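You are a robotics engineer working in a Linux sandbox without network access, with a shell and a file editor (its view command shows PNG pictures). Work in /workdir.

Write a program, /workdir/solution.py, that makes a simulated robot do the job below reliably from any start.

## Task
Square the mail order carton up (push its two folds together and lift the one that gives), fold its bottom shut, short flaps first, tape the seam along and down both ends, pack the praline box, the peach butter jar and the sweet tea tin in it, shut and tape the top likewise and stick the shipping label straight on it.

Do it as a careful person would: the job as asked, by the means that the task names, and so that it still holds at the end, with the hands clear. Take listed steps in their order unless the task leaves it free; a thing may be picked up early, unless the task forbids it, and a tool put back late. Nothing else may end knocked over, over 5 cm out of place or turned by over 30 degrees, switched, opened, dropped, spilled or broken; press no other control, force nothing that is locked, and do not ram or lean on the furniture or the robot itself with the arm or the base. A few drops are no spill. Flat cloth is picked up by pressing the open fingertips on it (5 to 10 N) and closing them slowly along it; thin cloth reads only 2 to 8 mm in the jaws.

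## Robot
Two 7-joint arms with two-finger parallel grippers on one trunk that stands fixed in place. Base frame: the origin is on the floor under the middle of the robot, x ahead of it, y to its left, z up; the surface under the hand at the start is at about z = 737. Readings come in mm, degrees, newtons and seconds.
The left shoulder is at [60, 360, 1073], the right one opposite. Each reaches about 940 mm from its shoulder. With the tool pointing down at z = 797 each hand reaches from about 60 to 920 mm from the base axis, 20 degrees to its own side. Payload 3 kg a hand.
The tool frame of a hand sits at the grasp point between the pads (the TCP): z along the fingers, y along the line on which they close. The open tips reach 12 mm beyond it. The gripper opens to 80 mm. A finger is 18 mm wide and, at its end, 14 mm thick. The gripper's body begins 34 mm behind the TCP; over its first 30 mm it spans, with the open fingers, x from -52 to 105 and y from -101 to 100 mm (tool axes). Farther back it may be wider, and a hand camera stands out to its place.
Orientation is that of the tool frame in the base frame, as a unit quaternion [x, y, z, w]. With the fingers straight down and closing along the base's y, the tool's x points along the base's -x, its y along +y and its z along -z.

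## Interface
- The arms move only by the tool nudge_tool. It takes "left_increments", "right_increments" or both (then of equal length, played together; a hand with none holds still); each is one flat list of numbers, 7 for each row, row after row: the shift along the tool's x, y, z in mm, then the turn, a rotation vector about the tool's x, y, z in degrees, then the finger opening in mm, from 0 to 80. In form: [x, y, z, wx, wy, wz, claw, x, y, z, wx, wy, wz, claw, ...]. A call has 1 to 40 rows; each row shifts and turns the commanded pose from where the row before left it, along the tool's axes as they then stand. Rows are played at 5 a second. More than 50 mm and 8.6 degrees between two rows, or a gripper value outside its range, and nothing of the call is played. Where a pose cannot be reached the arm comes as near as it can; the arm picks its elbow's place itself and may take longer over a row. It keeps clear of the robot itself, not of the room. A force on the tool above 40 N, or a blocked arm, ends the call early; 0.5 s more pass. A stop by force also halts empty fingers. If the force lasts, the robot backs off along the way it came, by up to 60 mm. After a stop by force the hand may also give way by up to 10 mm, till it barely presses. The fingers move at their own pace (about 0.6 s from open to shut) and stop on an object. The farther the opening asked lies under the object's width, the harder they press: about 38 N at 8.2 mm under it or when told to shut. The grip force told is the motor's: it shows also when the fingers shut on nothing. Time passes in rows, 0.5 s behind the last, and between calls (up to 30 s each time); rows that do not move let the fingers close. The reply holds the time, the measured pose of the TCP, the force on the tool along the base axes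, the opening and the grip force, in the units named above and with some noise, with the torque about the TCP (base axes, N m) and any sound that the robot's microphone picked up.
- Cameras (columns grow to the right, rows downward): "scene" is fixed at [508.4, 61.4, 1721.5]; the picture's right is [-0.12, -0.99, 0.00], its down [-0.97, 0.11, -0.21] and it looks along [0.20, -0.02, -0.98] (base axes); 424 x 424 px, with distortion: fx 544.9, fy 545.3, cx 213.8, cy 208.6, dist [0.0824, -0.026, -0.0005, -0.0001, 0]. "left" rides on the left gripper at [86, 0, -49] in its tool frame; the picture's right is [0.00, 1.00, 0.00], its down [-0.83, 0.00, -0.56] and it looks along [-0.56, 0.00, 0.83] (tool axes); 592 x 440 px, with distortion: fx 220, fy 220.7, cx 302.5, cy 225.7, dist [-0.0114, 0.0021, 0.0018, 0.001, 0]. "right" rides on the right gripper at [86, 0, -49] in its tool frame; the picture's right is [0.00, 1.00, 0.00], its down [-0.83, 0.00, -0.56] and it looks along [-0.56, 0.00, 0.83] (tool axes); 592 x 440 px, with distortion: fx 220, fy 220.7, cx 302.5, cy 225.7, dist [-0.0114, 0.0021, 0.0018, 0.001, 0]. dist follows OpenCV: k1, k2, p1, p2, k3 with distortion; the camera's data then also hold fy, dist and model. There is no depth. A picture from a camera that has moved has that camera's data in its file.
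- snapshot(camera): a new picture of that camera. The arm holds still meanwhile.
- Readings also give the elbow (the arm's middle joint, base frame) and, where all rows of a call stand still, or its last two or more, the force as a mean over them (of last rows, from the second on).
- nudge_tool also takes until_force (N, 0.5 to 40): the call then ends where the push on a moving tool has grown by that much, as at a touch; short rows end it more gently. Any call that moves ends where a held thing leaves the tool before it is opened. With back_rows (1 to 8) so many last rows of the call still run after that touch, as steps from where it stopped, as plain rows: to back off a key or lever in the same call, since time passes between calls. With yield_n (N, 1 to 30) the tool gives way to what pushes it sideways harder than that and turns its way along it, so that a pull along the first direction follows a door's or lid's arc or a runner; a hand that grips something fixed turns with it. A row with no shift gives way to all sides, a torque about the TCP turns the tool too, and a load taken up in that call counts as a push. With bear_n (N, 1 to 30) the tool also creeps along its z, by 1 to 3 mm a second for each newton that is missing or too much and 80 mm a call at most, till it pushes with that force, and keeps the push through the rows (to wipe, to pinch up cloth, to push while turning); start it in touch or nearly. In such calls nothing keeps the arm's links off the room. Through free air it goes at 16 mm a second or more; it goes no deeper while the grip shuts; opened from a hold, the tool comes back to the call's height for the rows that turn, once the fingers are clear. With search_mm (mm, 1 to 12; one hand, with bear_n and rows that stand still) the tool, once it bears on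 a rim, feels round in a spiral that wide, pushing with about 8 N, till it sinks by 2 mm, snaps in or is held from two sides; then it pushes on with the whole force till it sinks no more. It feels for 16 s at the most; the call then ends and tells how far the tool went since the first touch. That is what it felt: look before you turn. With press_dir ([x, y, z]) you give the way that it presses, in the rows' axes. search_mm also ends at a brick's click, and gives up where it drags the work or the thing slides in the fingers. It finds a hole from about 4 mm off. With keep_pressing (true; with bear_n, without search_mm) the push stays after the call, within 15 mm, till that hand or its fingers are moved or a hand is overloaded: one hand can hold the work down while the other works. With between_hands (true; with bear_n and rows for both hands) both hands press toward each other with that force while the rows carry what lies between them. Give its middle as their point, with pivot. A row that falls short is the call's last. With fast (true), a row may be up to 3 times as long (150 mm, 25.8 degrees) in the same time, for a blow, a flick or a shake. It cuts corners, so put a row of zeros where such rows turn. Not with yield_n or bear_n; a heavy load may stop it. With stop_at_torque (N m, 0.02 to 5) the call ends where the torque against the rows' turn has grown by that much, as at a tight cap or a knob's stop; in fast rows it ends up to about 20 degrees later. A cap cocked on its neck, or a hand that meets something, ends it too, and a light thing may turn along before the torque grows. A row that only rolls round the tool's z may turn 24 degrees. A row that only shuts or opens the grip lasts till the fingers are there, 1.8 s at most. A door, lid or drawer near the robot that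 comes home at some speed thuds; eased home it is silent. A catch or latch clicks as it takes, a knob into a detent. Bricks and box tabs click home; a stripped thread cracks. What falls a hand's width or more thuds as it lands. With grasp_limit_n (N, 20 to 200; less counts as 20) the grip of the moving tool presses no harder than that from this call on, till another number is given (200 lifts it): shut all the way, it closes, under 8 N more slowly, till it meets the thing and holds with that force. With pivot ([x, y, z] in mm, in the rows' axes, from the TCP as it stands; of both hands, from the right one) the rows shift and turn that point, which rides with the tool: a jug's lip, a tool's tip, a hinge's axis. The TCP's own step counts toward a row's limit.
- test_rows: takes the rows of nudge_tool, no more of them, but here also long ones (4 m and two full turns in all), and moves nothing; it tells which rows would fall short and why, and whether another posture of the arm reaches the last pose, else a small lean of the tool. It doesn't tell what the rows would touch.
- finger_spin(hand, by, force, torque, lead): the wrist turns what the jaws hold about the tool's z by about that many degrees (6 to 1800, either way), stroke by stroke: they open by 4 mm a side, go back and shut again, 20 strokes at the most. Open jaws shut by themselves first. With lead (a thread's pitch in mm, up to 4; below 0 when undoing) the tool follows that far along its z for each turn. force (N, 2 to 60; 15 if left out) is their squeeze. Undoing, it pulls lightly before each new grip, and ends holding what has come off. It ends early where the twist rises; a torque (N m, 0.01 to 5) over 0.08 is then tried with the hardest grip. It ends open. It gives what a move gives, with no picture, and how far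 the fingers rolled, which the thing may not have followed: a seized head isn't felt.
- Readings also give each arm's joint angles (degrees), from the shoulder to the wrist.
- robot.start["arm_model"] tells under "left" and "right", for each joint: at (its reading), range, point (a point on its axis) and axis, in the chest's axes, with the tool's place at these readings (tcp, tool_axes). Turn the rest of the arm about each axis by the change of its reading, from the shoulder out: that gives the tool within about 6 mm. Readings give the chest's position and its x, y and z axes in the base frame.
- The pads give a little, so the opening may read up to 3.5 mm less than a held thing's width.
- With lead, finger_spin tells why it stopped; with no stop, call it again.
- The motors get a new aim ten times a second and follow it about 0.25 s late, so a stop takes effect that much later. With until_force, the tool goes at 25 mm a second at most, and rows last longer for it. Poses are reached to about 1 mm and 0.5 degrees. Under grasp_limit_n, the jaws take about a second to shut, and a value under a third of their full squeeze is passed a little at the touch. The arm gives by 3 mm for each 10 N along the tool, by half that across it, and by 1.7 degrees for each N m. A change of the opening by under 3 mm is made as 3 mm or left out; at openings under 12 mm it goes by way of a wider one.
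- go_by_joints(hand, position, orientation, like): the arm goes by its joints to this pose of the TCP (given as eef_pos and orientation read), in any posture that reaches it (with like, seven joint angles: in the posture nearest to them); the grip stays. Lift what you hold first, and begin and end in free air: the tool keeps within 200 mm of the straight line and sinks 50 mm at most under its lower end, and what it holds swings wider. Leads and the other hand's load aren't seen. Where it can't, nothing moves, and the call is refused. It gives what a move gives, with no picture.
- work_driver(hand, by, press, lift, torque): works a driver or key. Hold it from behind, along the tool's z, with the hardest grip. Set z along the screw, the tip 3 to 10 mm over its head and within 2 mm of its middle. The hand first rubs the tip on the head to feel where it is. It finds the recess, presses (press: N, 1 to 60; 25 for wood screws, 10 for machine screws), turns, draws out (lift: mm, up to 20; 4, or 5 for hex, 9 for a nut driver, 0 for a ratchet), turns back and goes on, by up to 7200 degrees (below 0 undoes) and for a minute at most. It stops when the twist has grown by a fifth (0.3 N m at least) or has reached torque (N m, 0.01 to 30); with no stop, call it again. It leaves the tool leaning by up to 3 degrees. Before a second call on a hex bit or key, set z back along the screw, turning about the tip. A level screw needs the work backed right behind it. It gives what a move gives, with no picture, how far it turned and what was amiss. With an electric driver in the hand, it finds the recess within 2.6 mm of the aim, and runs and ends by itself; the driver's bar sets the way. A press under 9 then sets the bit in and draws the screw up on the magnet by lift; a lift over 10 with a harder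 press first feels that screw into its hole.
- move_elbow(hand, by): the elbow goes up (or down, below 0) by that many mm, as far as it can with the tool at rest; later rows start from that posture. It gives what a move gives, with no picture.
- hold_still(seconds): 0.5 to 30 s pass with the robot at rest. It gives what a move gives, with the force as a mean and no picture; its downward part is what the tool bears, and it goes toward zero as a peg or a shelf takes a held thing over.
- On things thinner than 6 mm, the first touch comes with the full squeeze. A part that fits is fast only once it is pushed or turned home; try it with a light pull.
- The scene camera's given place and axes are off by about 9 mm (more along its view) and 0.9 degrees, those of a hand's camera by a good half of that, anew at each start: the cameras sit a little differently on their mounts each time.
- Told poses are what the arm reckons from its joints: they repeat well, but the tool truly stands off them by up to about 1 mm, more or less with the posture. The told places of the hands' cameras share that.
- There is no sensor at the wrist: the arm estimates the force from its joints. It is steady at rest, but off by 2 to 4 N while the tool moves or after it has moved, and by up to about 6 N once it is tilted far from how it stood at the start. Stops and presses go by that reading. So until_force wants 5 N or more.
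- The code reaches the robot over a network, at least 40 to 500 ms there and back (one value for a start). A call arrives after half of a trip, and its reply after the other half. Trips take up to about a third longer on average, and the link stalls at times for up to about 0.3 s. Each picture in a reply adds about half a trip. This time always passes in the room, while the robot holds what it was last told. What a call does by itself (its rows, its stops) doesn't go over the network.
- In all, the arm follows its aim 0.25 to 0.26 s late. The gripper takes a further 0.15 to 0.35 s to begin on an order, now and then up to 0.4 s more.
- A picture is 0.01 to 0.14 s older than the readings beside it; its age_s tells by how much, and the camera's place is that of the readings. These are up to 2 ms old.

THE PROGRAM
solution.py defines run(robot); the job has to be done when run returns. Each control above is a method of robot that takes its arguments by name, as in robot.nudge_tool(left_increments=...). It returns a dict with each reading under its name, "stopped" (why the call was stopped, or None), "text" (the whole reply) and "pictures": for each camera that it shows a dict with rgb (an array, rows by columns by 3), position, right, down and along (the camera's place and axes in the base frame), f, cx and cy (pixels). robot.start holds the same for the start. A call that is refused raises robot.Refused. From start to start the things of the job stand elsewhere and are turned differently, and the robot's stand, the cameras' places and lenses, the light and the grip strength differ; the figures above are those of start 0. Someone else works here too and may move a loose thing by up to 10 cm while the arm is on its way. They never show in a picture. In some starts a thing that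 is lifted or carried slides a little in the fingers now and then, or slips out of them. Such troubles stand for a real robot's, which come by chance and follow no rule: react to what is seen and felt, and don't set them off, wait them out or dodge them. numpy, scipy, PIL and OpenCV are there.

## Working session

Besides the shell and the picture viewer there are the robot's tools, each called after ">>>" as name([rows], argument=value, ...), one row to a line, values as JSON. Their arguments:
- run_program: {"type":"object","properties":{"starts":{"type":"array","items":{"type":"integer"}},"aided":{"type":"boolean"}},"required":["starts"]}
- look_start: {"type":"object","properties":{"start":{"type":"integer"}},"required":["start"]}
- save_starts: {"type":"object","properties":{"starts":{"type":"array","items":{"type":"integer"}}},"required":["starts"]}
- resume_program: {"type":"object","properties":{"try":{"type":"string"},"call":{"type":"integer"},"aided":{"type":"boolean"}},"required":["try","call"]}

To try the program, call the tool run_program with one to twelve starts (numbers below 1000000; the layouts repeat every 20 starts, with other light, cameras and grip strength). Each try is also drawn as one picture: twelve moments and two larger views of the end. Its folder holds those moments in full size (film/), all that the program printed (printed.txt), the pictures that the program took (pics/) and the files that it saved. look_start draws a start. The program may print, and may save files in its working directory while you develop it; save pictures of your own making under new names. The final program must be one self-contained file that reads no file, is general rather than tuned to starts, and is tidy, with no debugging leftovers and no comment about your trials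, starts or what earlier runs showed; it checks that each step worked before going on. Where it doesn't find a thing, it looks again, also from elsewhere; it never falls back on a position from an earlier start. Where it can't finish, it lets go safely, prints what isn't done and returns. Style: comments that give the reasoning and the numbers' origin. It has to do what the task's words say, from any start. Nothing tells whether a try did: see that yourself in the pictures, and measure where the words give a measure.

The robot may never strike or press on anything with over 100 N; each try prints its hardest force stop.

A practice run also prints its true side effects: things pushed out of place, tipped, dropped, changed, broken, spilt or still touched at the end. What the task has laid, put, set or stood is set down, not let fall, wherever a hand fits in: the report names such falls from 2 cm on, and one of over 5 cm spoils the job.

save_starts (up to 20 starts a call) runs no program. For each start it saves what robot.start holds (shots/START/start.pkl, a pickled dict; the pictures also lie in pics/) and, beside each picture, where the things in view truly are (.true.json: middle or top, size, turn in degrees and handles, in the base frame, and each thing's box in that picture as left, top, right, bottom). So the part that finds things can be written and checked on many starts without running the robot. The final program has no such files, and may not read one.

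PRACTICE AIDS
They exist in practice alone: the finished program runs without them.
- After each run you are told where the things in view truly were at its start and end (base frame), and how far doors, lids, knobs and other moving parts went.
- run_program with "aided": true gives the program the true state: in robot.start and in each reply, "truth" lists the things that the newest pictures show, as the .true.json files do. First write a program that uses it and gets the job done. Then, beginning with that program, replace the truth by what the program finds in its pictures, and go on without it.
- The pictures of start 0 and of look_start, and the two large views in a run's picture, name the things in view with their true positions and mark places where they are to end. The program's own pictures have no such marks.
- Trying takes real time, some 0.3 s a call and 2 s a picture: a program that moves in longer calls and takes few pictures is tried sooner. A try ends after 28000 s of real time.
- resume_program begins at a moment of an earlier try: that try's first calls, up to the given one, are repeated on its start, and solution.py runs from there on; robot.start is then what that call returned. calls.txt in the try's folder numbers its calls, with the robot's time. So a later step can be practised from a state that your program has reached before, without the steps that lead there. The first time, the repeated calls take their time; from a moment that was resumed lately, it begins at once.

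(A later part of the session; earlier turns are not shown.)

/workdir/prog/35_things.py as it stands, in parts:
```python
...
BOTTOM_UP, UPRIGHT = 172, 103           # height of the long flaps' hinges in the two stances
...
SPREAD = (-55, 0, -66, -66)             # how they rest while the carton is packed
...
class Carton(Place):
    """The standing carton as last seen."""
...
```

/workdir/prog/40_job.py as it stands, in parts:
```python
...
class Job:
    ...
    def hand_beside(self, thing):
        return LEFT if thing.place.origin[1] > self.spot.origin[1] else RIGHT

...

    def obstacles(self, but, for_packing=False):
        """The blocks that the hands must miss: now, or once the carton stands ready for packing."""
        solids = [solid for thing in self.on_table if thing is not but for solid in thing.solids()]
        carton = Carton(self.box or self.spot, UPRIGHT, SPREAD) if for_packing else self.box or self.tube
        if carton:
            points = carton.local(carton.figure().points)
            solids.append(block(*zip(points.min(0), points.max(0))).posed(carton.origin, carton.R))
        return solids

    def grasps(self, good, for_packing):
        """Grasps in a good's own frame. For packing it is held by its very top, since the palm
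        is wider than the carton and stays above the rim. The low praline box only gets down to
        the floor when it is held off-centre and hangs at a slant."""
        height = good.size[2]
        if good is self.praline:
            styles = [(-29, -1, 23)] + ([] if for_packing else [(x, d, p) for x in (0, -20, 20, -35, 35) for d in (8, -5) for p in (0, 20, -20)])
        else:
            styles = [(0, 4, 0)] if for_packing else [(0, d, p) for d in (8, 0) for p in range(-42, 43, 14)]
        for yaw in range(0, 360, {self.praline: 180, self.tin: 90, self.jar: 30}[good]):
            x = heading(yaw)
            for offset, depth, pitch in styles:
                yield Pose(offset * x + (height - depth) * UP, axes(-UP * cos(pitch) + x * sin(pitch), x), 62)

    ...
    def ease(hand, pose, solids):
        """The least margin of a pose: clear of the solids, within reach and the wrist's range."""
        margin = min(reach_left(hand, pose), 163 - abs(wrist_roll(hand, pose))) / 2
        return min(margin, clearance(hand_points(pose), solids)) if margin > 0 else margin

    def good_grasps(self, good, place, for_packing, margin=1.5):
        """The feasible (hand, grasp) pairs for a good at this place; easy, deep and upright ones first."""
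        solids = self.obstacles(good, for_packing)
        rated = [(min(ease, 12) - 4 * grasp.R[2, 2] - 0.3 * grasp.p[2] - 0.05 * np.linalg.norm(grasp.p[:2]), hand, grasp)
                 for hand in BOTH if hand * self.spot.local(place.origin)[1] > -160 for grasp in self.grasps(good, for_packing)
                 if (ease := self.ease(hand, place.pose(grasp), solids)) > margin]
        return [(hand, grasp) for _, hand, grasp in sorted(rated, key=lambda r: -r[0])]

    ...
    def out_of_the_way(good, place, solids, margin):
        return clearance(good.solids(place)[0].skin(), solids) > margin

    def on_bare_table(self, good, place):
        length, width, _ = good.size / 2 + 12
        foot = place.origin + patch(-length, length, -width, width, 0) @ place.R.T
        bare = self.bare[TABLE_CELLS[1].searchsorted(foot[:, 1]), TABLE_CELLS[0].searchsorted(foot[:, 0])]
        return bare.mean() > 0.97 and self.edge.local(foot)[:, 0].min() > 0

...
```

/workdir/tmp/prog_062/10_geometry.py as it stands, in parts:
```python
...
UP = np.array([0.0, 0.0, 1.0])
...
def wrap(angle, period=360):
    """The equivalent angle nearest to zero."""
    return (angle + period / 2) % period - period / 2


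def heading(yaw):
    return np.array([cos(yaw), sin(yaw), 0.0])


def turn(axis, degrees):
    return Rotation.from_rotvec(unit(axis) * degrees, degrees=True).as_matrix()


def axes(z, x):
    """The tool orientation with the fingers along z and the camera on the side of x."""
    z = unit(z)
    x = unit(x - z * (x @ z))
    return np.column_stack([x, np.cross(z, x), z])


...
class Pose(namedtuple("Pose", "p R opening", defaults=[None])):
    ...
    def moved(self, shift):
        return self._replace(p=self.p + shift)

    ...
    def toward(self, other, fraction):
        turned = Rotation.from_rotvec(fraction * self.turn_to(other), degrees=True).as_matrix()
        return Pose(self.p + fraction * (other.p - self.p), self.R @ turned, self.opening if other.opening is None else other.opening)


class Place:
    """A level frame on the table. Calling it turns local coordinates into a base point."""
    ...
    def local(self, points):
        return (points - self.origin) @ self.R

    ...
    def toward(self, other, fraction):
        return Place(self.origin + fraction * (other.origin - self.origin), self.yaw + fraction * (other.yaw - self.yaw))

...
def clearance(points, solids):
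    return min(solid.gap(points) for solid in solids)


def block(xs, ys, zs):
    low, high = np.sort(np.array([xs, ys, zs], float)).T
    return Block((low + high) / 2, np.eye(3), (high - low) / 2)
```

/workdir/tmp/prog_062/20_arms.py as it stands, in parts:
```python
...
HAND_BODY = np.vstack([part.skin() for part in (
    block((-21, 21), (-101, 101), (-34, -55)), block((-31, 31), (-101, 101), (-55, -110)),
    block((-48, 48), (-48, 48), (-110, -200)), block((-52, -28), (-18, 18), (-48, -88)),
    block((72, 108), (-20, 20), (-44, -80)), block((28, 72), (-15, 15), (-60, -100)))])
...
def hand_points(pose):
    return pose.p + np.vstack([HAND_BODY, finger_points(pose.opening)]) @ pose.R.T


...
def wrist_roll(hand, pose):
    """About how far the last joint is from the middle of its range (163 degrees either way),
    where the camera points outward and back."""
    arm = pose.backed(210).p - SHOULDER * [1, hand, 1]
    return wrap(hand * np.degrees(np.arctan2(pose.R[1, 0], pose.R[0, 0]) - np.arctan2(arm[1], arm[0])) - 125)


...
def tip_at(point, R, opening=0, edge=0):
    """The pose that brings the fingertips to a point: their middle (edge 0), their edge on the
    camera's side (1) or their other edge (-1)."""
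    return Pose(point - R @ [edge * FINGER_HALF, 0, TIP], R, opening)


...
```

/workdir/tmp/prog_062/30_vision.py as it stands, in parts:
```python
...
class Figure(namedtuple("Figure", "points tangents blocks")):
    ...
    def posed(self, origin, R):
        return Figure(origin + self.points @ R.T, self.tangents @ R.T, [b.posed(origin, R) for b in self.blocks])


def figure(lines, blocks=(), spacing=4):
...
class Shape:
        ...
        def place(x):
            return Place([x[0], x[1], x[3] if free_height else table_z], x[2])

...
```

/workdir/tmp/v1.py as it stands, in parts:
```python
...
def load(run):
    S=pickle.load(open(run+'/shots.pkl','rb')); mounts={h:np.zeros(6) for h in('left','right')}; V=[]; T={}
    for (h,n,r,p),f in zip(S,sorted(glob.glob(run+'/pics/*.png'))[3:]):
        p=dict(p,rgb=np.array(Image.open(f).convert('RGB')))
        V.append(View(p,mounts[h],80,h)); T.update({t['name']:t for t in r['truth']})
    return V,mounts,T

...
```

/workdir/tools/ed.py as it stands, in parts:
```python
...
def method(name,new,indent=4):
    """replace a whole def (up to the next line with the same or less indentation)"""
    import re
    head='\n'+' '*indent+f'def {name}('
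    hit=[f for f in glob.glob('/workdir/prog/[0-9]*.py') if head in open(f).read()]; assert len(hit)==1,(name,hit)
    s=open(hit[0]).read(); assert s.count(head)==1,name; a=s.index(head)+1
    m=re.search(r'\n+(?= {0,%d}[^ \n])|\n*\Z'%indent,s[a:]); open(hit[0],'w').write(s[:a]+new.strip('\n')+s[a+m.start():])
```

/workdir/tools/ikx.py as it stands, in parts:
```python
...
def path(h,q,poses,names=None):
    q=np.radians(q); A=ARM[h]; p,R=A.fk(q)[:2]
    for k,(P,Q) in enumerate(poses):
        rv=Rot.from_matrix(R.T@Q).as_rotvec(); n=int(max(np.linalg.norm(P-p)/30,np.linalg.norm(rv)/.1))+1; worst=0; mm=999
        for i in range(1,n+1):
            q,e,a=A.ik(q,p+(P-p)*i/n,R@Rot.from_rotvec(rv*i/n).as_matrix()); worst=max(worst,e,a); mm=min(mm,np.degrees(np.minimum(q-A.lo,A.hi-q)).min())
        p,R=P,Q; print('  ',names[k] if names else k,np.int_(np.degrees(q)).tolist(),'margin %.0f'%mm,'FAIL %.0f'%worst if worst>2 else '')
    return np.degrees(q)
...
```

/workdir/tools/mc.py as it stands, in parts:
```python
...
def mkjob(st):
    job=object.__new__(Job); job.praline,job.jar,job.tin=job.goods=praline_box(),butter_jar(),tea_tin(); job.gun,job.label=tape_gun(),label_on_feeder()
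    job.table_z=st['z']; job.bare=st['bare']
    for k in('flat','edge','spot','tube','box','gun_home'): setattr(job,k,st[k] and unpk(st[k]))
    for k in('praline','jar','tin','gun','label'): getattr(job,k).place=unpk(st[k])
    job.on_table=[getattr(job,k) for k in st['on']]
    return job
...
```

```bash
cd /workdir && export OMP_NUM_THREADS=1 && cat > tmp/pd.py <<'E'
import sys; sys.path.insert(0,'/workdir/tools')
from mc import *
def dbg(name,x,y,yaw):
    S=pickle.load(open(f'/workdir/runs/{name}/dev.pkl','rb'))['stages']
    job=mkjob(S[12][2]); job.bare=cv2.morphologyEx(np.uint8(job.bare),cv2.MORPH_CLOSE,np.ones((23,23))); good=job.praline
    print(name,'orig',np.round(job.spot.local(good.place.origin)),round(wrap(good.place.yaw-job.spot.yaw,180)),{t.name:np.round(job.spot.local(t.place.origin)[:2]).tolist() for t in job.on_table}, good.size)
    if x is not None: good.place=Place(job.spot(x,y,0),good.place.yaw)
    self=job; hand, solids, place = self.hand_beside(good), self.obstacles(good), good.place
    for side in range(4):
      way = heading(place.yaw + 90 * side); row=[]
      for distance in range(30,160,20):
            goal = Place(place.origin + distance * way, place.yaw)
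            a=self.on_bare_table(good, goal); b=bool(self.good_grasps(good, goal, False, 5)); c=all(self.out_of_the_way(good, place.toward(goal, f), solids, 0) for f in (0.5, 1))
            best=-99
            for (spun, opening), lean, tilt in itertools.product(((0, 20), (180, 20), (0, 0), (180, 0), (90, 0), (270, 0)),(0, 15, 30), (0, 15, -15)):
                R = turn(way, tilt) @ turn(np.cross(UP, way), lean) @ axes(-UP, turn(UP, spun) @ way)
                above = tip_at(place(0, 0, 26), R, opening)
                points = hand_points(above) - place.origin
                low = points[:, 2] < good.size[2] + 3
                start = above.moved(-(good.size[side % 2] / 2 + (points[low] @ way).max() + 6) * way)
                if not low[:len(HAND_BODY)].any(): best=max(best,min(self.ease(hand, start.moved(f * distance * way), solids) for f in (0, 0.5, 1)))
            row.append(f'{int(a)}{int(b)}{int(c)}:{best:.0f}')
      print('  way',np.round(way@job.spot.R,1)[:2],row)
import glob
for n,x,y in (('062_start100',0,220),('065_start120',0,220),('065_start124',-30,220),('062_start110',100,244)):
    try: dbg(n,x,y,0)
    except Exception as e: print(n,e)
E
python tmp/pd.py; ls runs | tail -40 | tr '\n' ' '; grep -n "HAND_BODY" -A8 prog/*.py | sed -n 1,40p
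```

```text
062_start100 orig [-21. 285.   0.] -1 {'praline box': [-21.0, 285.0], 'peach butter jar': [-46.0, -406.0], 'sweet tea tin': [10.0, 375.0], 'tape gun': [121.0, -360.0], 'shipping label': [101.0, 278.0]} [95. 50. 40.]
  way [-1.  0.] ['101:-9', '001:-9', '001:-9', '001:-9', '001:-9', '001:-9', '011:-9']
  way [-0. -1.] ['101:8', '100:7', '100:-12', '100:-31', '100:-51', '100:-64', '100:-73']
  way [ 1. -0.] ['000:2', '000:-3', '000:-3', '000:-3', '000:-3', '000:-8', '000:-11']
  way [0. 1.] ['101:-11', '111:-11', '111:-14', '111:-15', '110:-11', '110:-11', '110:-15']
065_start120 orig [-21. 300.   0.] -2 {'praline box': [-21.0, 300.0], 'peach butter jar': [-50.0, -404.0], 'sweet tea tin': [11.0, 375.0], 'tape gun': [119.0, -363.0], 'shipping label': [100.0, 276.0]} [95. 50. 40.]
  way [-1.  0.] ['101:-10', '001:-10', '001:-10', '001:-10', '001:-10', '001:-10', '011:-10']
  way [-0. -1.] ['101:8', '100:8', '100:-9', '100:-29', '100:-49', '100:-69', '100:-70']
  way [ 1. -0.] ['000:2', '000:-3', '000:-3', '000:-3', '000:-3', '000:-8', '000:-11']
  way [0. 1.] ['101:-10', '111:-10', '111:-14', '101:-15', '100:-10', '100:-10', '100:-15']
065_start124 orig [  9. 299.   0.] -12 {'praline box': [9.0, 299.0], 'peach butter jar': [161.0, -270.0], 'sweet tea tin': [72.0, 375.0], 'tape gun': [81.0, -399.0], 'shipping label': [145.0, 275.0]} [95. 50. 40.]
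  way [-1.   0.2] ['001:5', '001:5', '001:5', '001:5', '011:5', '011:5', '011:5']
  way [-0.2 -1. ] ['101:30', '000:10', '000:-9', '000:-29', '000:-48', '000:-60', '000:-14']
  way [ 1.  -0.2] ['101:42', '101:38', '101:21', '101:11', '101:8', '101:4', '101:0']
  way [0.2 1. ] ['111:-11', '111:-11', '111:-11', '111:-11', '111:-11', '110:-11', '110:-11']
062_start110 orig [102. 315.   0.] 72 {'praline box': [102.0, 315.0], 'peach butter jar': [-49.0, -539.0], 'sweet tea tin': [-5.0, 273.0], 'tape gun': [107.0, -419.0], 'shipping label': [189.0, 232.0]} [95. 50. 40.]
  way [0.3 1. ] ['101:-10', '101:-10', '111:-10', '111:-10', '111:-10', '111:-10', '111:-10']
  way [-1.   0.3] ['101:-6', '101:-6', '100:-6', '110:-6', '110:-6', '100:-16', '100:-21']
  way [-0.3 -1. ] ['101:11', '100:11', '100:1', '100:-4', '100:-4', '100:-21', '100:-35']
  way [ 1.  -0.3] ['000:3', '000:1', '000:-4', '000:-6', '000:-20', '000:-5', '000:-10']
059_start94 059_start95 059_start96 059_start97 060_start83 060_start87 060_start89 060_start92 060_start96 060_start97 061_start101 061_start87 061_start89 061_start92 061_start96 061_start98 062_start100 062_start102 062_start105 062_start106 062_start110 062_start111 062_start113 062_start115 062_start118 062_start119 063_start113 064_start113 065_start113 065_start120 065_start121 065_start122 065_start123 065_start124 065_start125 065_start126 065_start127 065_start128 065_start129 065_start130 prog/20_arms.py:19:HAND_BODY = np.vstack([part.skin() for part in (
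prog/20_arms.py-20-    block((-21, 21), (-101, 101), (-34, -55)), block((-31, 31), (-101, 101), (-55, -110)),
prog/20_arms.py-21-    block((-48, 48), (-48, 48), (-110, -200)), block((-52, -28), (-18, 18), (-48, -88)),
prog/20_arms.py-22-    block((72, 108), (-20, 20), (-44, -80)), block((28, 72), (-15, 15), (-60, -100)))])
prog/20_arms.py-23-
prog/20_arms.py-24-
prog/20_arms.py-25-@functools.cache
prog/20_arms.py-26-def finger_points(opening):
prog/20_arms.py-27-    """Points in the two fingers, which thicken from their tips to the palm, in the tool frame."""
--
prog/20_arms.py:33:    return pose.p + np.vstack([HAND_BODY, finger_points(pose.opening)]) @ pose.R.T
prog/20_arms.py-34-
prog/20_arms.py-35-
prog/20_arms.py-36-def reach_left(hand, pose):
prog/20_arms.py-37-    """How far the arm is from being stretched. By the arm model the wrist's centre lies 210 mm
prog/20_arms.py-38-    behind the TCP and 88 mm off the tool's axis, and 719 mm from the shoulder at most."""
prog/20_arms.py-39-    arm, z = pose.backed(210).p - SHOULDER * [1, hand, 1], pose.R[:, 2]
prog/20_arms.py-40-    return 719 - np.linalg.norm(arm - 88 * unit(arm - z * (arm @ z)))
prog/20_arms.py-41-
--
prog/40_job.py:338:                if not low[:len(HAND_BODY)].any() and all(self.ease(hand, start.moved(f * distance * way), solids) > 2 for f in (0, 0.5, 1)):
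prog/40_job.py-339-                    yield start, (distance + 6) * way
prog/40_job.py-340-
prog/40_job.py-341-    def push_free(self, good):
prog/40_job.py-342-        hand = self.hand_beside(good)
prog/40_job.py-343-        for start, shift in self.pushes(good):
prog/40_job.py-344-            if self.can_fetch(hand, start, [start.moved(shift)]):
prog/40_job.py-345-                self.travel(hand, start)
prog/40_job.py-346-                self.move({hand: start.raised(50)}, 20)
```

```bash
cd /workdir && cat prog/10_geometry.py prog/20_arms.py
```

```text
import contextlib
import functools
import itertools
import re
from collections import namedtuple

import cv2
import numpy as np
from scipy.optimize import least_squares, minimize
from scipy.spatial.transform import Rotation

# ======================================================================================
# Geometry (mm, degrees, newtons; base frame unless said otherwise)
# ======================================================================================

LEFT, RIGHT = 1, -1                     # a hand is named by the sign of its side
BOTH = (LEFT, RIGHT)
NAME = {LEFT: "left", RIGHT: "right"}
UP = np.array([0.0, 0.0, 1.0])


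class Trouble(Exception):
    """A step did not work out; the text says what is amiss."""


class Unreachable(Trouble):
    """A hand fell short of its pose."""


def cos(degrees):
    return np.cos(np.radians(degrees))


def sin(degrees):
    return np.sin(np.radians(degrees))


def unit(v):
    return np.asarray(v, float) / np.linalg.norm(v, axis=-1, keepdims=True)


def wrap(angle, period=360):
    """The equivalent angle nearest to zero."""
    return (angle + period / 2) % period - period / 2


def heading(yaw):
    return np.array([cos(yaw), sin(yaw), 0.0])


def turn(axis, degrees):
    return Rotation.from_rotvec(unit(axis) * degrees, degrees=True).as_matrix()


def axes(z, x):
    """The tool orientation with the fingers along z and the camera on the side of x."""
    z = unit(z)
    x = unit(x - z * (x @ z))
    return np.column_stack([x, np.cross(z, x), z])


def steps(start, end, most):
    """Even steps from start to end, both included, none longer than most."""
    return np.linspace(start, end, int(np.ceil(abs(end - start) / most)) + 1)


class Pose(namedtuple("Pose", "p R opening", defaults=[None])):
    """A TCP position and orientation, with the finger opening (None leaves it as it is)."""

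    def moved(self, shift):
        return self._replace(p=self.p + shift)

    def raised(self, height):
        return self.moved(height * UP)

    def backed(self, distance):
        return self.moved(-distance * self.R[:, 2])

    def opened(self, opening):
        return self._replace(opening=opening)

    def turn_to(self, other):
        return Rotation.from_matrix(self.R.T @ other.R).as_rotvec(degrees=True)

    def toward(self, other, fraction):
        turned = Rotation.from_rotvec(fraction * self.turn_to(other), degrees=True).as_matrix()
        return Pose(self.p + fraction * (other.p - self.p), self.R @ turned, self.opening if other.opening is None else other.opening)


class Place:
    """A level frame on the table. Calling it turns local coordinates into a base point."""

    def __init__(self, origin, yaw):
        self.origin, self.yaw = np.array(origin, float), float(yaw)
        self.ex, self.ey = heading(yaw), heading(yaw + 90)
        self.R = np.column_stack([self.ex, self.ey, UP])

    def __call__(self, x, y, z):
        return self.origin + self.R @ [x, y, z]

    def local(self, points):
        return (points - self.origin) @ self.R

    def distance(self, other):
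        return np.linalg.norm(other.origin - self.origin)

    def shifted(self, x, y, yaw=0):
        return Place(self(x, y, 0), self.yaw + yaw)

    def toward(self, other, fraction):
        return Place(self.origin + fraction * (other.origin - self.origin), self.yaw + fraction * (other.yaw - self.yaw))

    def pose(self, local):
        return Pose(self(*local.p), self.R @ local.R, local.opening)


class Block(namedtuple("Block", "centre R half")):
    """A cuboid: an obstacle for the hands and for the line of sight."""

    def posed(self, origin, R):
        return Block(origin + R @ self.centre, R @ self.R, self.half)

    def gap(self, points):
        """The least distance of the points from the block; negative if one is inside."""
        beyond = abs((points - self.centre) @ self.R) - self.half
        return (np.linalg.norm(np.maximum(beyond, 0), axis=-1) + np.minimum(beyond.max(-1), 0)).min(-1)

    def hides(self, points, eye):
        start, ray = (points - self.centre) @ self.R, (eye - points) @ self.R + 1e-9
        a, b = ((s * (self.half - 0.3) - start) / ray for s in BOTH)    # its own edges stay visible
        return np.maximum(np.minimum(a, b).max(-1), 0) < np.maximum(a, b).min(-1)

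    def edges(self):
        corners = np.array(list(itertools.product(BOTH, repeat=3)))
        return [self.centre + np.array(pair) * self.half @ self.R.T
                for pair in itertools.combinations(corners, 2) if np.sum(pair[0] != pair[1]) == 1]

    def skin(self):
        """Points on its surface, about 12 mm apart."""
        grid = np.array(list(itertools.product(*(steps(-1, 1, 12 / h) for h in self.half))))
        return self.centre + grid[abs(grid).max(1) == 1] * self.half @ self.R.T


def clearance(points, solids):
    return min(solid.gap(points) for solid in solids)


def block(xs, ys, zs):
    low, high = np.sort(np.array([xs, ys, zs], float)).T
    return Block((low + high) / 2, np.eye(3), (high - low) / 2)


# ======================================================================================
# The arms
# ======================================================================================

SHOULDER = np.array([60, 360, 1073])    # the left one
TIP = 12                                # the fingertips reach this far beyond the TCP
FINGER_HALF = 8.75                      # half a finger's width at its tip
CAMERA = np.array([86.0, 0.0, -49.0])   # a hand camera's place in its tool frame ...
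CAMERA_SLANT = 34.2                     # ... and the angle between its view and the fingers

# Two postures (the left arm's first six joints). Fingers that point forward would line up with
# the forearm under a high elbow, where the wrist locks; they need the elbow out at the side.
ELBOW_UP = (0, 20, 0, 100, 0, 60)
ELBOW_OUT = (-45, 80, 88, 120, -78, 80)

# The hand's body in the tool frame: palm, its wider back, wrist, plug, camera and its bracket.
HAND_BODY = np.vstack([part.skin() for part in (
    block((-21, 21), (-101, 101), (-34, -55)), block((-31, 31), (-101, 101), (-55, -110)),
    block((-48, 48), (-48, 48), (-110, -200)), block((-52, -28), (-18, 18), (-48, -88)),
    block((72, 108), (-20, 20), (-44, -80)), block((28, 72), (-15, 15), (-60, -100)))])


@functools.cache
def finger_points(opening):
    """Points in the two fingers, which thicken from their tips to the palm, in the tool frame."""
    return np.array([(x * (FINGER_HALF + back / 26), side * (opening / 2 + y * (14 + 0.26 * back)), TIP - back)
                     for back in range(47) for side in BOTH for x in steps(-1, 1, 0.5) for y in steps(0, 1, 0.25)])


def hand_points(pose):
    return pose.p + np.vstack([HAND_BODY, finger_points(pose.opening)]) @ pose.R.T


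def reach_left(hand, pose):
    """How far the arm is from being stretched. By the arm model the wrist's centre lies 210 mm
    behind the TCP and 88 mm off the tool's axis, and 719 mm from the shoulder at most."""
    arm, z = pose.backed(210).p - SHOULDER * [1, hand, 1], pose.R[:, 2]
    return 719 - np.linalg.norm(arm - 88 * unit(arm - z * (arm @ z)))


def wrist_roll(hand, pose):
    """About how far the last joint is from the middle of its range (163 degrees either way),
    where the camera points outward and back."""
    arm = pose.backed(210).p - SHOULDER * [1, hand, 1]
    return wrap(hand * np.degrees(np.arctan2(pose.R[1, 0], pose.R[0, 0]) - np.arctan2(arm[1], arm[0])) - 125)


def rolling_over(hand, start, end):
    """A path on which the wrist rolls within its range, even if the other way round is shorter."""
    middle = start.toward(end, 0.5)
    astray = (wrist_roll(hand, start) + wrist_roll(hand, end)) / 2 - wrist_roll(hand, middle)
    return [start, middle._replace(R=turn(UP, hand * astray) @ middle.R), end]


def tip_at(point, R, opening=0, edge=0):
    """The pose that brings the fingertips to a point: their middle (edge 0), their edge on the
    camera's side (1) or their other edge (-1)."""
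    return Pose(point - R @ [edge * FINGER_HALF, 0, TIP], R, opening)


def leaning(place, hand, lean, pitch=0, camera=1):
    """Fingers down, the wrist leaning to the hand's own side (lean) and toward the robot
    (pitch); the camera is on the outer side (1) or on the inner one (-1)."""
    side = hand * place.ey
    return turn(place.ey, -pitch) @ axes(-UP * cos(lean) - side * sin(lean), camera * side)


def viewpoint(hand, target, azimuth, slant, distance):
    """The pose from which the hand's camera looks at the target. The azimuth of the camera runs
    from straight ahead (0) over the hand's own side to the robot (180); slant is off vertical."""
    out, tilt = heading(hand * azimuth), slant - CAMERA_SLANT
    R = axes(-UP * cos(tilt) - out * sin(tilt), out)
    return Pose(target + distance * (UP * cos(slant) + out * sin(slant)) - R @ CAMERA, R, 80)


class Arms:
    """Moves the hands through absolute poses, and keeps the newest readings."""

    def __init__(self, robot):
        self.robot, self.reply = robot, robot.start
        self.aim = {hand: self.pose(hand).opened(80) for hand in BOTH}     # the commanded poses
        self.mounts = {hand: np.zeros(6) for hand in BOTH}
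        self.held = {}                  # the width of what each hand holds
        self.heard = ""

    def read(self, hand, reading):
        return np.array(self.reply[f"{NAME[hand]}_{reading}"], float)

    def pose(self, hand):
        return Pose(self.read(hand, "eef_pos"), Rotation.from_quat(self.read(hand, "orientation")).as_matrix(),
                    float(self.read(hand, "grip_width")))

    def lag(self, hand):
        """How far a hand is pushed off its aim: about 1 mm for 1.8 N, and far steadier than the
        force reading."""
        return self.pose(hand).p - self.aim[hand].p

    def call(self, control, **arguments):
        self.reply = getattr(self.robot, control)(**arguments)
        self.heard += str(self.reply.get("heard") or "")
        for hand, width in list(self.held.items()):
            lost = f"({NAME[hand]} hand): the held thing left" in str(self.reply["stopped"])
            if lost or self.pose(hand).opening < width / 3 - 0.5:
                del self.held[hand]
                self.resync()
                raise Trouble(f"it has slipped out of the {NAME[hand]} hand")

    def resync(self, hands=BOTH):
        """Count further moves from where the hands really are."""
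        self.aim = self.aim | {hand: self.pose(hand).opened(self.aim[hand].opening) for hand in hands}

    def waypoints(self, paths, step, spin):
        """Cut the hands' paths into rows of at most step mm and spin degrees, played in step."""
        paths = {hand: [path] if isinstance(path, Pose) else path for hand, path in paths.items()}
        ways = {hand: [self.aim[hand]] for hand in paths}
        for i in range(max(map(len, paths.values()))):
            legs = {hand: (ways[hand][-1], path[min(i, len(path) - 1)]) for hand, path in paths.items()}
            n = int(max(max(np.linalg.norm(b.p - a.p) / step, np.linalg.norm(a.turn_to(b)) / spin) for a, b in legs.values()) - 1e-6) + 1
            for hand, (a, b) in legs.items():
                ways[hand] += [a.toward(b, (k + 1) / n) for k in range(n)]
        return {hand: way[1:] for hand, way in ways.items()}

    def rows(self, ways):
        return {f"{NAME[hand]}_increments": [float(v) for a, b in itertools.pairwise([self.aim[hand]] + way)
                                             for v in (*((b.p - a.p) @ a.R), *a.turn_to(b), b.opening)]
                for hand, way in ways.items()}

    def move(self, paths, step=25, spin=8, **options):
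        """Lead each hand through its pose or list of poses, by at most step mm and spin degrees
        a row (0.2 s). With until_force, tell whether something was touched."""
        ways, self.heard = self.waypoints(paths, step, spin), ""
        while left_over := max(map(len, ways.values())):
            played = min(left_over, 40)
            rows = self.rows({hand: way[:played] for hand, way in ways.items()})
            aim = self.aim = self.aim | {hand: way[played - 1] for hand, way in ways.items()}
            self.call("nudge_tool", **rows, **options)
            if stopped := self.reply["stopped"]:
                self.resync()                   # a stop drops the commands of both hands
                if "left the tool" not in stopped:
                    if "until_force" in options:
                        return True
                    raise Trouble(stopped)
                # Shut fingers that come off a flap count as having lost it; the move goes on.
                played = max(0, int(re.search(r"\d+", stopped)[0]) - 2)
                ways = {hand: [aim[hand]] * left_over for hand in BOTH} | ways
            for hand in ways:
                if any(key.startswith(f"{NAME[hand]} hand out of reach") for key in self.reply):
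                    self.resync([hand])
                    raise Unreachable(f"the {NAME[hand]} hand cannot get there")
            ways = {hand: way[played:] for hand, way in ways.items()}
        return False

    def reaches(self, hand, path):
        answer = self.robot.test_rows(**self.rows(self.waypoints({hand: path}, 1000, 90)))
        return not any("fall short" in key for key in answer)

    def grip(self, hand, force, least, most):
        """Shut the fingers; tells whether they stop on something of the expected width."""
        self.move({hand: [self.aim[hand].opened(0)] * 3}, grasp_limit_n=force)
        if least < self.pose(hand).opening < most:
            self.held[hand] = self.pose(hand).opening
        return hand in self.held

    def release(self, hand, opening):
        self.held.pop(hand, None)
        self.move({hand: [self.aim[hand].opened(opening)] * 3})

    def press(self, hand, touching, depth):
        """Bear down on what lies about at this pose, so that the arm gives by depth."""
        self.move({hand: touching.raised(-depth / 2)}, 3)
        self.move({hand: self.aim[hand].raised(self.lag(hand)[2] - depth)}, 3)

    def wait(self, seconds):
        self.call("hold_still", seconds=seconds)

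    def settle(self, hands):
        """Let free hands come to rest, so that pictures are sharp and aims are true."""
        self.wait(0.5)
        self.resync(hands)

    def go_by_joints(self, hand, pose, posture):
        like = np.r_[np.multiply(posture, 3 * [hand, 1]), self.read(hand, "joint angles")[6]]
        self.call("go_by_joints", hand=NAME[hand], position=pose.p.tolist(), like=like.tolist(),
                  orientation=Rotation.from_matrix(pose.R).as_quat().tolist())
        self.resync([hand])

    def set_posture(self, hand, posture):
        """The elbow wanders off over many moves until joints meet their limits. Bring it back
        to this posture, if that can be done; the hand has to be in free air."""
        joints = hand * self.read(hand, "joint angles")
        if abs(joints[2] - posture[2]) > 25 or abs(joints[4] - posture[4]) > 110:
            with contextlib.suppress(self.robot.Refused):
                self.go_by_joints(hand, self.aim[hand], posture)

    def picture(self, hand):
        picture = self.robot.snapshot(camera=NAME[hand])["pictures"][NAME[hand]]
        return View(picture, hand, self.pose(hand), self.mounts[hand])

    def look(self, paths):
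        """Bring free hands to their viewpoints and take a picture with each."""
        if any(paths.values()):
            self.move(paths, 36, 8.4)
            for hand in paths:
                self.set_posture(hand, ELBOW_UP)
        self.settle(paths)
        return [self.picture(hand) for hand in paths]
```

```bash
cd /workdir && export OMP_NUM_THREADS=1 && python - <<'E'
import sys; sys.path.insert(0,'tools'); from ed import *
method('pushes','''
    def pushes(self, good):
        """Ways (first pose, shift) to push a good square on one of its sides to where it can be
        gripped, the shortest first. With the fingertips 26 mm above the table the goods slide
        rather than tip. The hand may lean over the good, to keep off what stands behind it."""
        hand, solids, place = self.hand_beside(good), self.obstacles(good), good.place
        for distance, side in itertools.product(range(30, 160, 20), range(4)):
            way = heading(place.yaw + 90 * side)
            goal = Place(place.origin + distance * way, place.yaw)
            if not (self.on_bare_table(good, goal) and self.good_grasps(good, goal, False, 5)
                    and all(self.out_of_the_way(good, place.toward(goal, f), solids, 0) for f in (0.5, 1))):
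                continue
            for (spun, opening), lean, tilt in itertools.product(((0, 20), (180, 20), (0, 0), (180, 0), (90, 0), (270, 0)),
                                                                 range(0, 50, 10), (0, 15, -15)):
                R = turn(way, tilt) @ turn(np.cross(UP, way), lean) @ axes(-UP, turn(UP, spun) @ way)
                start = tip_at(place(0, 0, 26) - (good.size[side % 2] / 2 + 20) * way, R, opening)
                points = hand_points(start)
                if (points[:, 2].min() > self.table_z + 10 and clearance(points[:len(HAND_BODY)], good.solids(place)) > 12
                        and all(self.ease(hand, start.moved(f * distance * way), solids) > 2 for f in (0, 0.5, 1))):
                    gap = clearance(points, good.solids(place))
                    if gap > 3:
                        yield start, (distance + gap) * way
''')
E
time python tools/mc.py 8
```

```text
[((12, 0, 'alone'), 3), ((12, 0, 'aside'), 53), ((12, 0, 'none'), 25), ((12, 0, 'pack'), 116), ((12, 0, 'push'), 11), ((12, 2, 'aside'), 19), ((12, 2, 'none'), 2), ((12, 2, 'pack'), 187)]
12 0 100 [-52, 230] -1 | 12 0 100 [4, 203] -1 | 12 0 100 [-49, 223] -1 | 12 0 100 [-52, 216] -1 | 12 0 100 [-16, 206] -1 | 12 0 100 [-48, 199] -1 | 12 0 100 [-4, 191] -1 | 12 2 102 [208, 431] 27 | 12 0 110 [92, 244] 72 | 12 0 110 [124, 240] 72 | 12 0 115 [-80, 211] 5 | 12 0 115 [22, 206] 5 | 12 0 115 [-45, 204] 5 | 12 0 115 [-62, 187] 5 | 12 0 118 [102, 244] 86 | 12 0 118 [88, 244] 86 | 12 0 120 [-53, 246] -2 | 12 0 120 [-60, 215] -2 | 12 0 120 [-54, 212] -2 | 12 0 120 [-36, 217] -2 | 12 0 120 [-6, 208] -2 | 12 0 120 [-57, 236] -2 | 12 0 124 [22, 211] -12 | 12 0 124 [0, 201] -12 | 12 0 124 [-22, 222] -12 | 12 0 124 [62, 223] -12 | 12 2 126 [4, 195] 32 | 
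real	1m15.598s
user	2m15.038s
sys	0m0.119s
```

```bash
cd /workdir && export OMP_NUM_THREADS=1 && cat > tmp/pd.py <<'E'
import sys; sys.path.insert(0,'/workdir/tools')
from mc import *
def dbg(name,x,y,yaw):
    S=pickle.load(open(f'/workdir/runs/{name}/dev.pkl','rb'))['stages']
    job=mkjob(S[12][2]); job.bare=cv2.morphologyEx(np.uint8(job.bare),cv2.MORPH_CLOSE,np.ones((23,23))); good=job.praline
    if x is not None: good.place=Place(job.spot(x,y,0),good.place.yaw)
    self=job; hand, solids, place = self.hand_beside(good), self.obstacles(good), good.place
    print(name,np.round(job.spot.local(job.box.origin)),[(np.round(job.spot.local(s.centre)).tolist(),np.round(s.half).tolist()) for s in solids if job.spot.local(s.centre)[1]>-100])
    for side in range(4):
            way = heading(place.yaw + 90 * side); row=[]
            if way@job.spot.ey<.7: continue
            distance=50
            for (spun, opening), lean, tilt in itertools.product(((0, 20), (180, 20),  (90, 0), (270, 0)),range(0,50,10), (0, 15, -15)):
                R = turn(way, tilt) @ turn(np.cross(UP, way), lean) @ axes(-UP, turn(UP, spun) @ way)
                start = tip_at(place(0, 0, 26) - (good.size[side % 2] / 2 + 20) * way, R, opening)
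                points = hand_points(start)
                m=[points[:,2].min()-job.table_z-10,clearance(points[:len(HAND_BODY)], good.solids(place))-12,163-abs(wrist_roll(hand,start))]+[min(s.gap(hand_points(start.moved(f*distance*way))) for f in(0,.5,1)) for s in solids if job.spot.local(s.centre)[1]>-100]
                row.append((round(min(m)),spun,lean,tilt,np.int_(m).tolist()))
            for r in sorted(row)[::-1][:4]: print('   ',r)
for n,x,y in (('062_start100',0,210),('065_start120',-50,236),('065_start124',-22,222)):
    dbg(n,x,y,0)
E
python tmp/pd.py
```

```text
062_start100 [-11.  14.   0.] [([10.0, 375.0, 34.0], [26.0, 26.0, 34.0]), ([130.0, 272.0, 38.0], [60.0, 60.0, 38.0]), ([60.0, 286.0, 71.0], [12.0, 34.0, 5.0]), ([-39.0, 16.0, 85.0], [132.0, 136.0, 85.0])]
    (-8, 0, 30, -15, [5, -8, 124, -4, 0, -2, -1])
    (-14, 0, 20, 0, [13, 9, 135, 5, -12, 0, -13])
    (-15, 0, 40, -15, [-14, -13, 117, -7, -6, -4, 7])
    (-15, 0, 20, -15, [6, -1, 131, 5, 5, 3, -14])
065_start120 [ 2. 11.  0.] [([11.0, 375.0, 34.0], [26.0, 26.0, 34.0]), ([130.0, 270.0, 38.0], [60.0, 60.0, 38.0]), ([60.0, 284.0, 71.0], [12.0, 34.0, 5.0]), ([-26.0, 11.0, 85.0], [133.0, 136.0, 85.0])]
    (2, 0, 10, -15, [8, 3, 134, 20, 30, 17, 2])
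    (-2, 0, 20, -15, [6, -1, 127, 15, 25, 12, 14])
    (-3, 0, 10, 0, [14, 15, 136, 10, 10, -3, 1])
    (-4, 0, 30, 0, [10, 3, 129, 9, 10, -3, 27])
065_start124 [-2. 12.  0.] [([72.0, 375.0, 34.0], [26.0, 26.0, 34.0]), ([174.0, 281.0, 38.0], [60.0, 60.0, 38.0]), ([104.0, 267.0, 71.0], [12.0, 34.0, 5.0]), ([-31.0, 13.0, 85.0], [133.0, 136.0, 85.0])]
    (2, 0, 30, 0, [10, 3, 130, 20, 24, 2, 10])
    (-2, 0, 20, 0, [13, 9, 134, 24, 29, 5, -2])
    (-2, 0, 20, -15, [6, -1, 129, 32, 49, 26, 1])
    (-6, 0, 20, 15, [6, -1, 139, 12, 9, -4, -5])
```

```bash
cd /workdir && cat prog/35_things.py
```

```text
# ======================================================================================
# The things of the job (sizes as measured in calibrated pictures)
# ======================================================================================

def patch(x0, x1, y0, y1, z):
    return table_grid(steps(x0, x1, 5), steps(y0, y1, 5), z).reshape(-1, 3)


def standing(length, width, height):
    return block((-length / 2, length / 2), (-width / 2, width / 2), (0, height))


class Thing:
    """Something on the table: how it looks, the room it takes, and where it was last seen."""

    def __init__(self, name, shape, bodies, least_support):
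        self.name, self.shape, self.bodies, self.least_support = name, shape, bodies, least_support
        self.size = 2 * bodies[0].half
        self.place = None

    def solids(self, place=None):
        place = place or self.place
        return [body.posed(place.origin, place.R) for body in self.bodies]


def praline_box():
    body = standing(95, 50, 40)
    shape = Shape([rectangle(-47.5, 47.5, -25, 25, 40)], np.arange(0, 180, 4.5),
                  [(green, patch(-40, 40, -18, 18, 35))], figure(body.edges(), [body]))
    return Thing("praline box", shape, [body], 0.35)


def tea_tin():
    can, lid = standing(47.2, 47.2, 58), block((-24.7, 24.7), (-24.7, 24.7), (58, 65))
    shape = Shape([rectangle(-24.7, 24.7, -24.7, 24.7, 65)], np.arange(0, 90, 4.5),
                  [(red, patch(-20, 20, -20, 20, 15)), (gold, patch(-20, 20, -20, 20, 65))],
                  figure(can.edges() + lid.edges(), [can, lid]))
    return Thing("sweet tea tin", shape, [standing(51, 51, 67)], 0.3)


def butter_jar():
    shape = Shape([circle(0, 0, 65, 21.5)], [0], [(gold, patch(-14, 14, -14, 14, 65))])
    return Thing("peach butter jar", shape, [standing(50, 50, 66)], 0.4)


def tape_gun():
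    """It lies on its side: x runs from the handle over the roll to the roller."""
    shape = Shape([circle(37.3, 9.1, 53.6, 53.8), circle(37.3, 9.1, 53.6, 37.5), circle(142.3, -50.8, 54.8, 11.8),
                   rectangle(-150, -24, -27, -7, 45)], np.arange(-90, 91, 2),
                  [(red, patch(-145, -30, -24, -10, 40)), (red, patch(15, 60, -14, 32, 53))])
    return Thing("tape gun", shape, [block((-17, 91), (-45, 63), (0, 58)), block((-153, -17), (-28, -6), (0, 47)),
                                     block((91, 155), (-63, -20), (0, 58))], 0.4)


def roller_offset(view, middle, across):
    """How far the gun's roller (24 mm thick, 52 mm wide) shows aside of and above this point,
    and the support of that fit. Its outline is its two rims and its lower side."""
    ray = unit(middle - view.position)
    below = unit(np.cross(across, ray))
    arc = [12 * (below * cos(a) - ray * sin(a)) for a in steps(5, 110, 7)]
    points, tangents, _ = figure([[p + 26 * across for p in arc[::-1]] + [p - 26 * across for p in arc]], spacing=3)
    offsets = np.array(list(itertools.product(steps(-12, 30, 0.5), steps(-24, 12, 0.5))))
    support = view.support(middle + (offsets @ [across, UP])[:, None] + points, tangents, narrow=True).mean(1)
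    return offsets[support.argmax()], support.max()


def label_on_feeder():
    """x runs along the label, from its free end into the feeder."""
    shape = Shape([rectangle(-52, 52, -34, 34, 75), [(-20, -59, 74), (87, -59, 74), (87, 59, 74), (-20, 59, 74)]],
                  np.arange(-75, 76, 3), [(grey, patch(-45, 45, -28, 28, 75))])
    return Thing("shipping label", shape, [block((-29, 90), (-60, 60), (0, 75)), block((-53, -29), (-34, 34), (66, 76))], 0.4)


HANGING_LABEL = figure([[(-34, 0, 15), (-34, 0, 104), (34, 0, 104), (34, 0, 15)]])      # in the tool frame
STUCK_LABEL = Shape([rectangle(-52, 52, -34, 34, 0)], np.arange(-90, 90, 3), [(grey, patch(-45, 45, -28, 28, 0))])

# The flat carton: x runs along its folds, away from the robot. The slots between its flaps are
# its clearest marks and count twice.
FLAT_CARTON = Shape([[(-120, 170, 8), (120, 170, 8), (120, 30, 13), (120, -170, 11),
                      (-120, -170, 11), (-120, 30, 13), (-120, 170, 8)]]
                    + 2 * [[(s * 52, y, 12), (s * 120, y, 12)] for s in BOTH for y in (28, 32)], np.arange(-45, 46))

# The table's front edge: wood behind it, none before it.
TABLE_EDGE = Shape([[(0, -300, 0), (0, 300, 0)]], np.arange(-16, 16.1, 0.8),
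                   [(wood, patch(8, 18, -300, 300, 0)), (lambda *hsv: ~wood(*hsv), patch(-25, -15, -300, 300, 0))])


# ======================================================================================
# The opened carton. Standing, its x runs along the seam, away from the robot.
# ======================================================================================

HALF_LENGTH, HALF_WIDTH = 102, 71.7     # from its middle to the middle of the board
SKIN = 1.75                             # half the board's thickness
FLOOR = 4 * SKIN                        # two layers of flaps
FLAP = 70
BOTTOM_UP, UPRIGHT = 172, 103           # height of the long flaps' hinges in the two stances
NEAR, FAR = "near", "far"               # the short flaps; the long ones are LEFT and RIGHT
FLAPS = (NEAR, FAR, LEFT, RIGHT)        # their angles: 0 upright, 90 shut, below 0 spread
FOLDED = 28                             # a flap that was pressed shut springs back to 40 or 50
SHUT = (90, 90, 90, 90)
SPREAD = (-55, 0, -66, -66)             # how they rest while the carton is packed


@functools.cache
def board(half_width, height, hinged):
    """A panel that stands on its y axis and faces x; a flap shows no edge at its hinge."""
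    rim = [(-half_width, 0), (-half_width, height), (half_width, height), (half_width, 0)]
    lines = [[(x, y, z) for y, z in rim + ([] if hinged else rim[:1])] for x in (-SKIN, SKIN)]
    return figure(lines, [block((-SKIN, SKIN), (-half_width, half_width), (0, height))], 7)


def carton_parts(hinge, corner, angles=None):
    """The figures of the four walls and, with angles, of the four upper flaps, about the
    carton's middle. corner is the angle between its walls: 90 when it is square."""
    across = HALF_WIDTH * heading(corner)
    sides = [(s * HALF_LENGTH * heading(0), corner - 90 * s, HALF_WIDTH, hinge - 2 * SKIN) for s in (-1, 1)]
    sides += [(s * across, 90 * s, HALF_LENGTH, hinge) for s in BOTH]
    walls, flaps = [], []
    for i, (middle, facing, half_width, height) in enumerate(sides):
        R = Place(middle, facing).R
        walls.append(board(half_width + SKIN, hinge if angles is None else height, False).posed(middle, R))
        if angles is not None:
            c, s = cos(angles[i]), sin(angles[i])
            flaps.append(board(half_width - 3, FLAP, True).posed(middle + height * UP, R @ [[c, 0, -s], [0, 1, 0], [s, 0, c]]))
    return walls + flaps


class Flap:
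    """Where the fingers have to be to work a flap."""

    def __init__(self, hinge, out):
        self.hinge, self.out = hinge, out

    def along(self, angle):
        return UP * cos(angle) - self.out * sin(angle)

    def face(self, angle):
        return self.out * cos(angle) + UP * sin(angle)

    def point(self, angle, radius, off=0):
        return self.hinge + radius * self.along(angle) + off * self.face(angle)

    def by_edge(self, angle):
        """The point for fingertips that steer the flap by pressing on its free edge. That pins
        the light carton to the table; 5 mm of overlap make about 10 N."""
        return self.point(angle, FLAP - np.interp(angle, [20, 60], [5, 0]), SKIN)

    def from_outside(self, angle, R):
        """The pose of shut fingers that lie against the outer face, 17 mm in from the edge."""
        along, face, fingers = self.along(angle), self.face(angle), (finger_points(0) - TIP * UP) @ R.T
        depth = (fingers @ face)[fingers @ along <= 17].min()
        return tip_at(self.point(angle, FLAP - 17, SKIN - depth), R)

    def from_inside(self, angle, down, behind):
        """The point for a finger's leading edge against the inner face, 14 mm past the flap's
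        edge. down: the finger's direction; behind: from its leading to its trailing edge."""
        edge, inward = self.point(angle, FLAP, -SKIN), -self.face(angle)
        point = edge + 14 * (down if inward @ down > 0 else -self.along(angle))
        return point + inward * max(0, -inward @ (point + behind - edge))


class Carton(Place):
    """The standing carton as last seen."""

    def __init__(self, place, hinge, angles=(0, 0, 0, 0), corner=90):
        super().__init__(place.origin, place.yaw)
        self.hinge, self.corner, self.angles = hinge, corner, dict(zip(FLAPS, angles))
        self.top = hinge + SKIN

    def figure(self):
        return joined(carton_parts(self.hinge, self.corner, list(self.angles.values()))).posed(self.origin, self.R)

    def contains(self, place):
        return all(abs(self.local(place.origin)[:2]) < [HALF_LENGTH, HALF_WIDTH])

    def flap(self, which, aside=0):
        """A flap, to be worked so far aside of its middle (along the carton's x or y)."""
        if which in BOTH:
            return Flap(self(aside, which * HALF_WIDTH, self.hinge), which * self.ey)
        s = 1 if which == FAR else -1
        return Flap(self(s * HALF_LENGTH, aside, self.hinge - 2 * SKIN), s * self.ex)

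    def tape_support(self, views):
        """For each stretch of the 48 mm tape, how well the best view shows its two edges."""
        end = HALF_LENGTH + SKIN
        body = block((2 - end, end - 2), (-HALF_WIDTH, HALF_WIDTH), (-self.top, -2))
        offsets = np.array([(x, y, 0) for x in steps(-4, 4, 2) for y in steps(-12, 12, 1)]) @ self.R.T
        supports = {}
        for part, line in (("far end", [(end, -8), (end, -38)]), ("seam's far half", [(95, 0), (0, 0)]),
                           ("seam's near half", [(0, 0), (-95, 0)]), ("near end", [(-end, -8), (-end, -38)])):
            edges = figure([[(x, y, z) for x, z in line] for y in (-24, 24)], [body], 3)
            points, tangents, blocks = edges.posed(self(0, 0, self.top), self.R)
            supports[part] = max((view.support(offsets[:, None] + points, tangents) * view.sees(points, blocks)).mean(1).max()
                                 for view in views)
        return supports

    def fitted(self, views, reach, leeway):
        """The carton as the views show it, sought up to reach mm and, for its flaps, leeway
        degrees from this one, and the support of that fit. Given the carton's place each flap's
        angle can be sought by itself, so a plain grid search is affordable."""
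        spun = min(reach / 3, 18)
        shifts, yaws = steps(-reach, reach, max(4, reach / 20)), steps(-spun, spun, 2)
        offsets = np.array([(x, y, 0) for x in shifts for y in shifts])
        angles = [self.angles[which] for which in FLAPS]
        square = self.hinge == UPRIGHT or min(angles[2:]) > FOLDED      # the folded bottom keeps it so
        corner = 90 if square else self.corner
        parts = carton_parts(self.hinge, corner, angles)

        def votes(part, others):
            """The support for a part at every yaw and offset."""
            points, _, blocks = joined([part, *others]).posed(self.origin, self.R)
            total = np.zeros((len(yaws), len(offsets)))
            for view in views:
                seen = np.flatnonzero(view.sees(points[:len(part.points)], blocks))[::2]
                for i, yaw in enumerate(yaws if len(seen) else ()):
                    R = turn(UP, self.yaw + yaw)
                    total[i] += (view.support(self.origin + offsets[:, None] + part.points[seen] @ R.T,
                                              part.tangents[seen] @ R.T) - 0.1).sum(1)
            return total

        swings = steps(-leeway, leeway, 4)
        swung = [carton_parts(self.hinge, corner, np.add(angles, swing)) for swing in swings]
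        flaps = np.array([[votes(other[i], parts[:i] + parts[i + 1:]) for other in swung] for i in range(4, 8)])
        total = votes(joined(parts[:4]), parts[4:]) + flaps.max(1).sum(0)
        i, j = np.unravel_index(total.argmax(), total.shape)
        start = [*(self.origin + offsets[j])[:2], self.yaw + yaws[i], *(angles + swings[flaps[:, :, i, j].argmax(1)]), corner]
        free = 7 if square else 8

        def carton(x):
            return Carton(Place([x[0], x[1], self.origin[2]], x[2]), self.hinge, x[3:7], *x[7:])

        x, support = refine(views, lambda x: carton(x).figure(), start[:free], [2, 2, 1, 3, 3, 3, 3, 2][:free])
        return carton(x), support


class Tube(Place):
    """The carton lying on a long wall (about the origin), its open ends along x. angle is how
    far its short walls have risen: they lean to the right below 90."""

    def __init__(self, place, angle):
        super().__init__(place.origin, place.yaw)
        self.angle = angle

    def figure(self):
        middle = self(-120.5, -HALF_WIDTH * cos(self.angle), SKIN + HALF_WIDTH * sin(self.angle))
        return joined(carton_parts(241, 180 - self.angle)).posed(middle, np.column_stack([self.ey, UP, self.ex]))

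    def fitted(self, views):
        """The tube as the views show it, and the support of that fit."""
        offsets = np.array([(x, y, 0) for x in steps(-24, 24, 4) for y in steps(-24, 24, 4)])
        found = []
        for yaw, angle in itertools.product(steps(-8, 8, 2), steps(max(6, self.angle - 24), self.angle + 24, 2)):
            points, tangents, blocks = Tube(self.shifted(0, 0, yaw), angle).figure()
            seen = [np.flatnonzero(view.sees(points, blocks))[::2] for view in views]
            votes = sum((view.support(offsets[:, None] + points[s], tangents[s]) - 0.1).sum(1) for view, s in zip(views, seen))
            found.append((votes.max(), *(self.origin + offsets[votes.argmax()])[:2], self.yaw + yaw, angle))

        def tube(x):
            return Tube(Place([x[0], x[1], self.origin[2]], x[2]), x[3])

        x, support = refine(views, lambda x: tube(x).figure(), max(found)[1:], [2, 2, 1, 1.5])
        return tube(x), support
```

```bash
cd /workdir && export OMP_NUM_THREADS=1 && cp -r prog tmp/prog_pre_fine && grep -n "class Figure" -A10 prog/30_vision.py && python - <<'E'
import sys; sys.path.insert(0,'tools'); from ed import *
method('obstacles','''
    def obstacles(self, but, for_packing=False):
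        """The blocks that the hands must miss: now, or once the carton stands ready for packing."""
        solids = [solid for thing in self.on_table if thing is not but for solid in thing.solids()]
        carton = Carton(self.box or self.spot, UPRIGHT, SPREAD) if for_packing else self.box or self.tube
        if carton is self.box is not None:
            solids += [panel._replace(half=panel.half + 6) for panel in carton.figure().blocks]
        elif carton:
            points = carton.local(carton.figure().points)
            solids.append(block(*zip(points.min(0), points.max(0))).posed(carton.origin, carton.R))
        return solids
''')
sub("for p in (0, 20, -20)]","for p in range(-40, 41, 20)]")
E
time python tools/mc.py 8
```

```text
176:class Figure(namedtuple("Figure", "points tangents blocks")):
177-    """Points along the edges of a thing, the edges' directions, and the blocks that hide them."""
178-
179-    def posed(self, origin, R):
180-        return Figure(origin + self.points @ R.T, self.tangents @ R.T, [b.posed(origin, R) for b in self.blocks])
181-
182-
183-def figure(lines, blocks=(), spacing=4):
184-    points, tangents = [], []
185-    for line in lines:
186-        for a, b in itertools.pairwise(np.array(line, float)):
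[((12, 0, 'alone'), 4), ((12, 0, 'aside'), 63), ((12, 0, 'none'), 16), ((12, 0, 'pack'), 116), ((12, 0, 'push'), 9), ((12, 2, 'aside'), 19), ((12, 2, 'none'), 2), ((12, 2, 'pack'), 187)]
12 0 100 [4, 203] -1 | 12 0 100 [-16, 206] -1 | 12 0 100 [-48, 199] -1 | 12 0 100 [-4, 191] -1 | 12 2 102 [208, 431] 27 | 12 0 110 [92, 244] 72 | 12 0 110 [124, 240] 72 | 12 0 115 [22, 206] 5 | 12 0 115 [-45, 204] 5 | 12 0 115 [-62, 187] 5 | 12 0 118 [102, 244] 86 | 12 0 118 [88, 244] 86 | 12 0 120 [-36, 217] -2 | 12 0 120 [-6, 208] -2 | 12 0 124 [22, 211] -12 | 12 0 124 [0, 201] -12 | 12 0 124 [62, 223] -12 | 12 2 126 [4, 195] 32 | 
real	3m7.407s
user	5m31.783s
sys	0m0.127s
```

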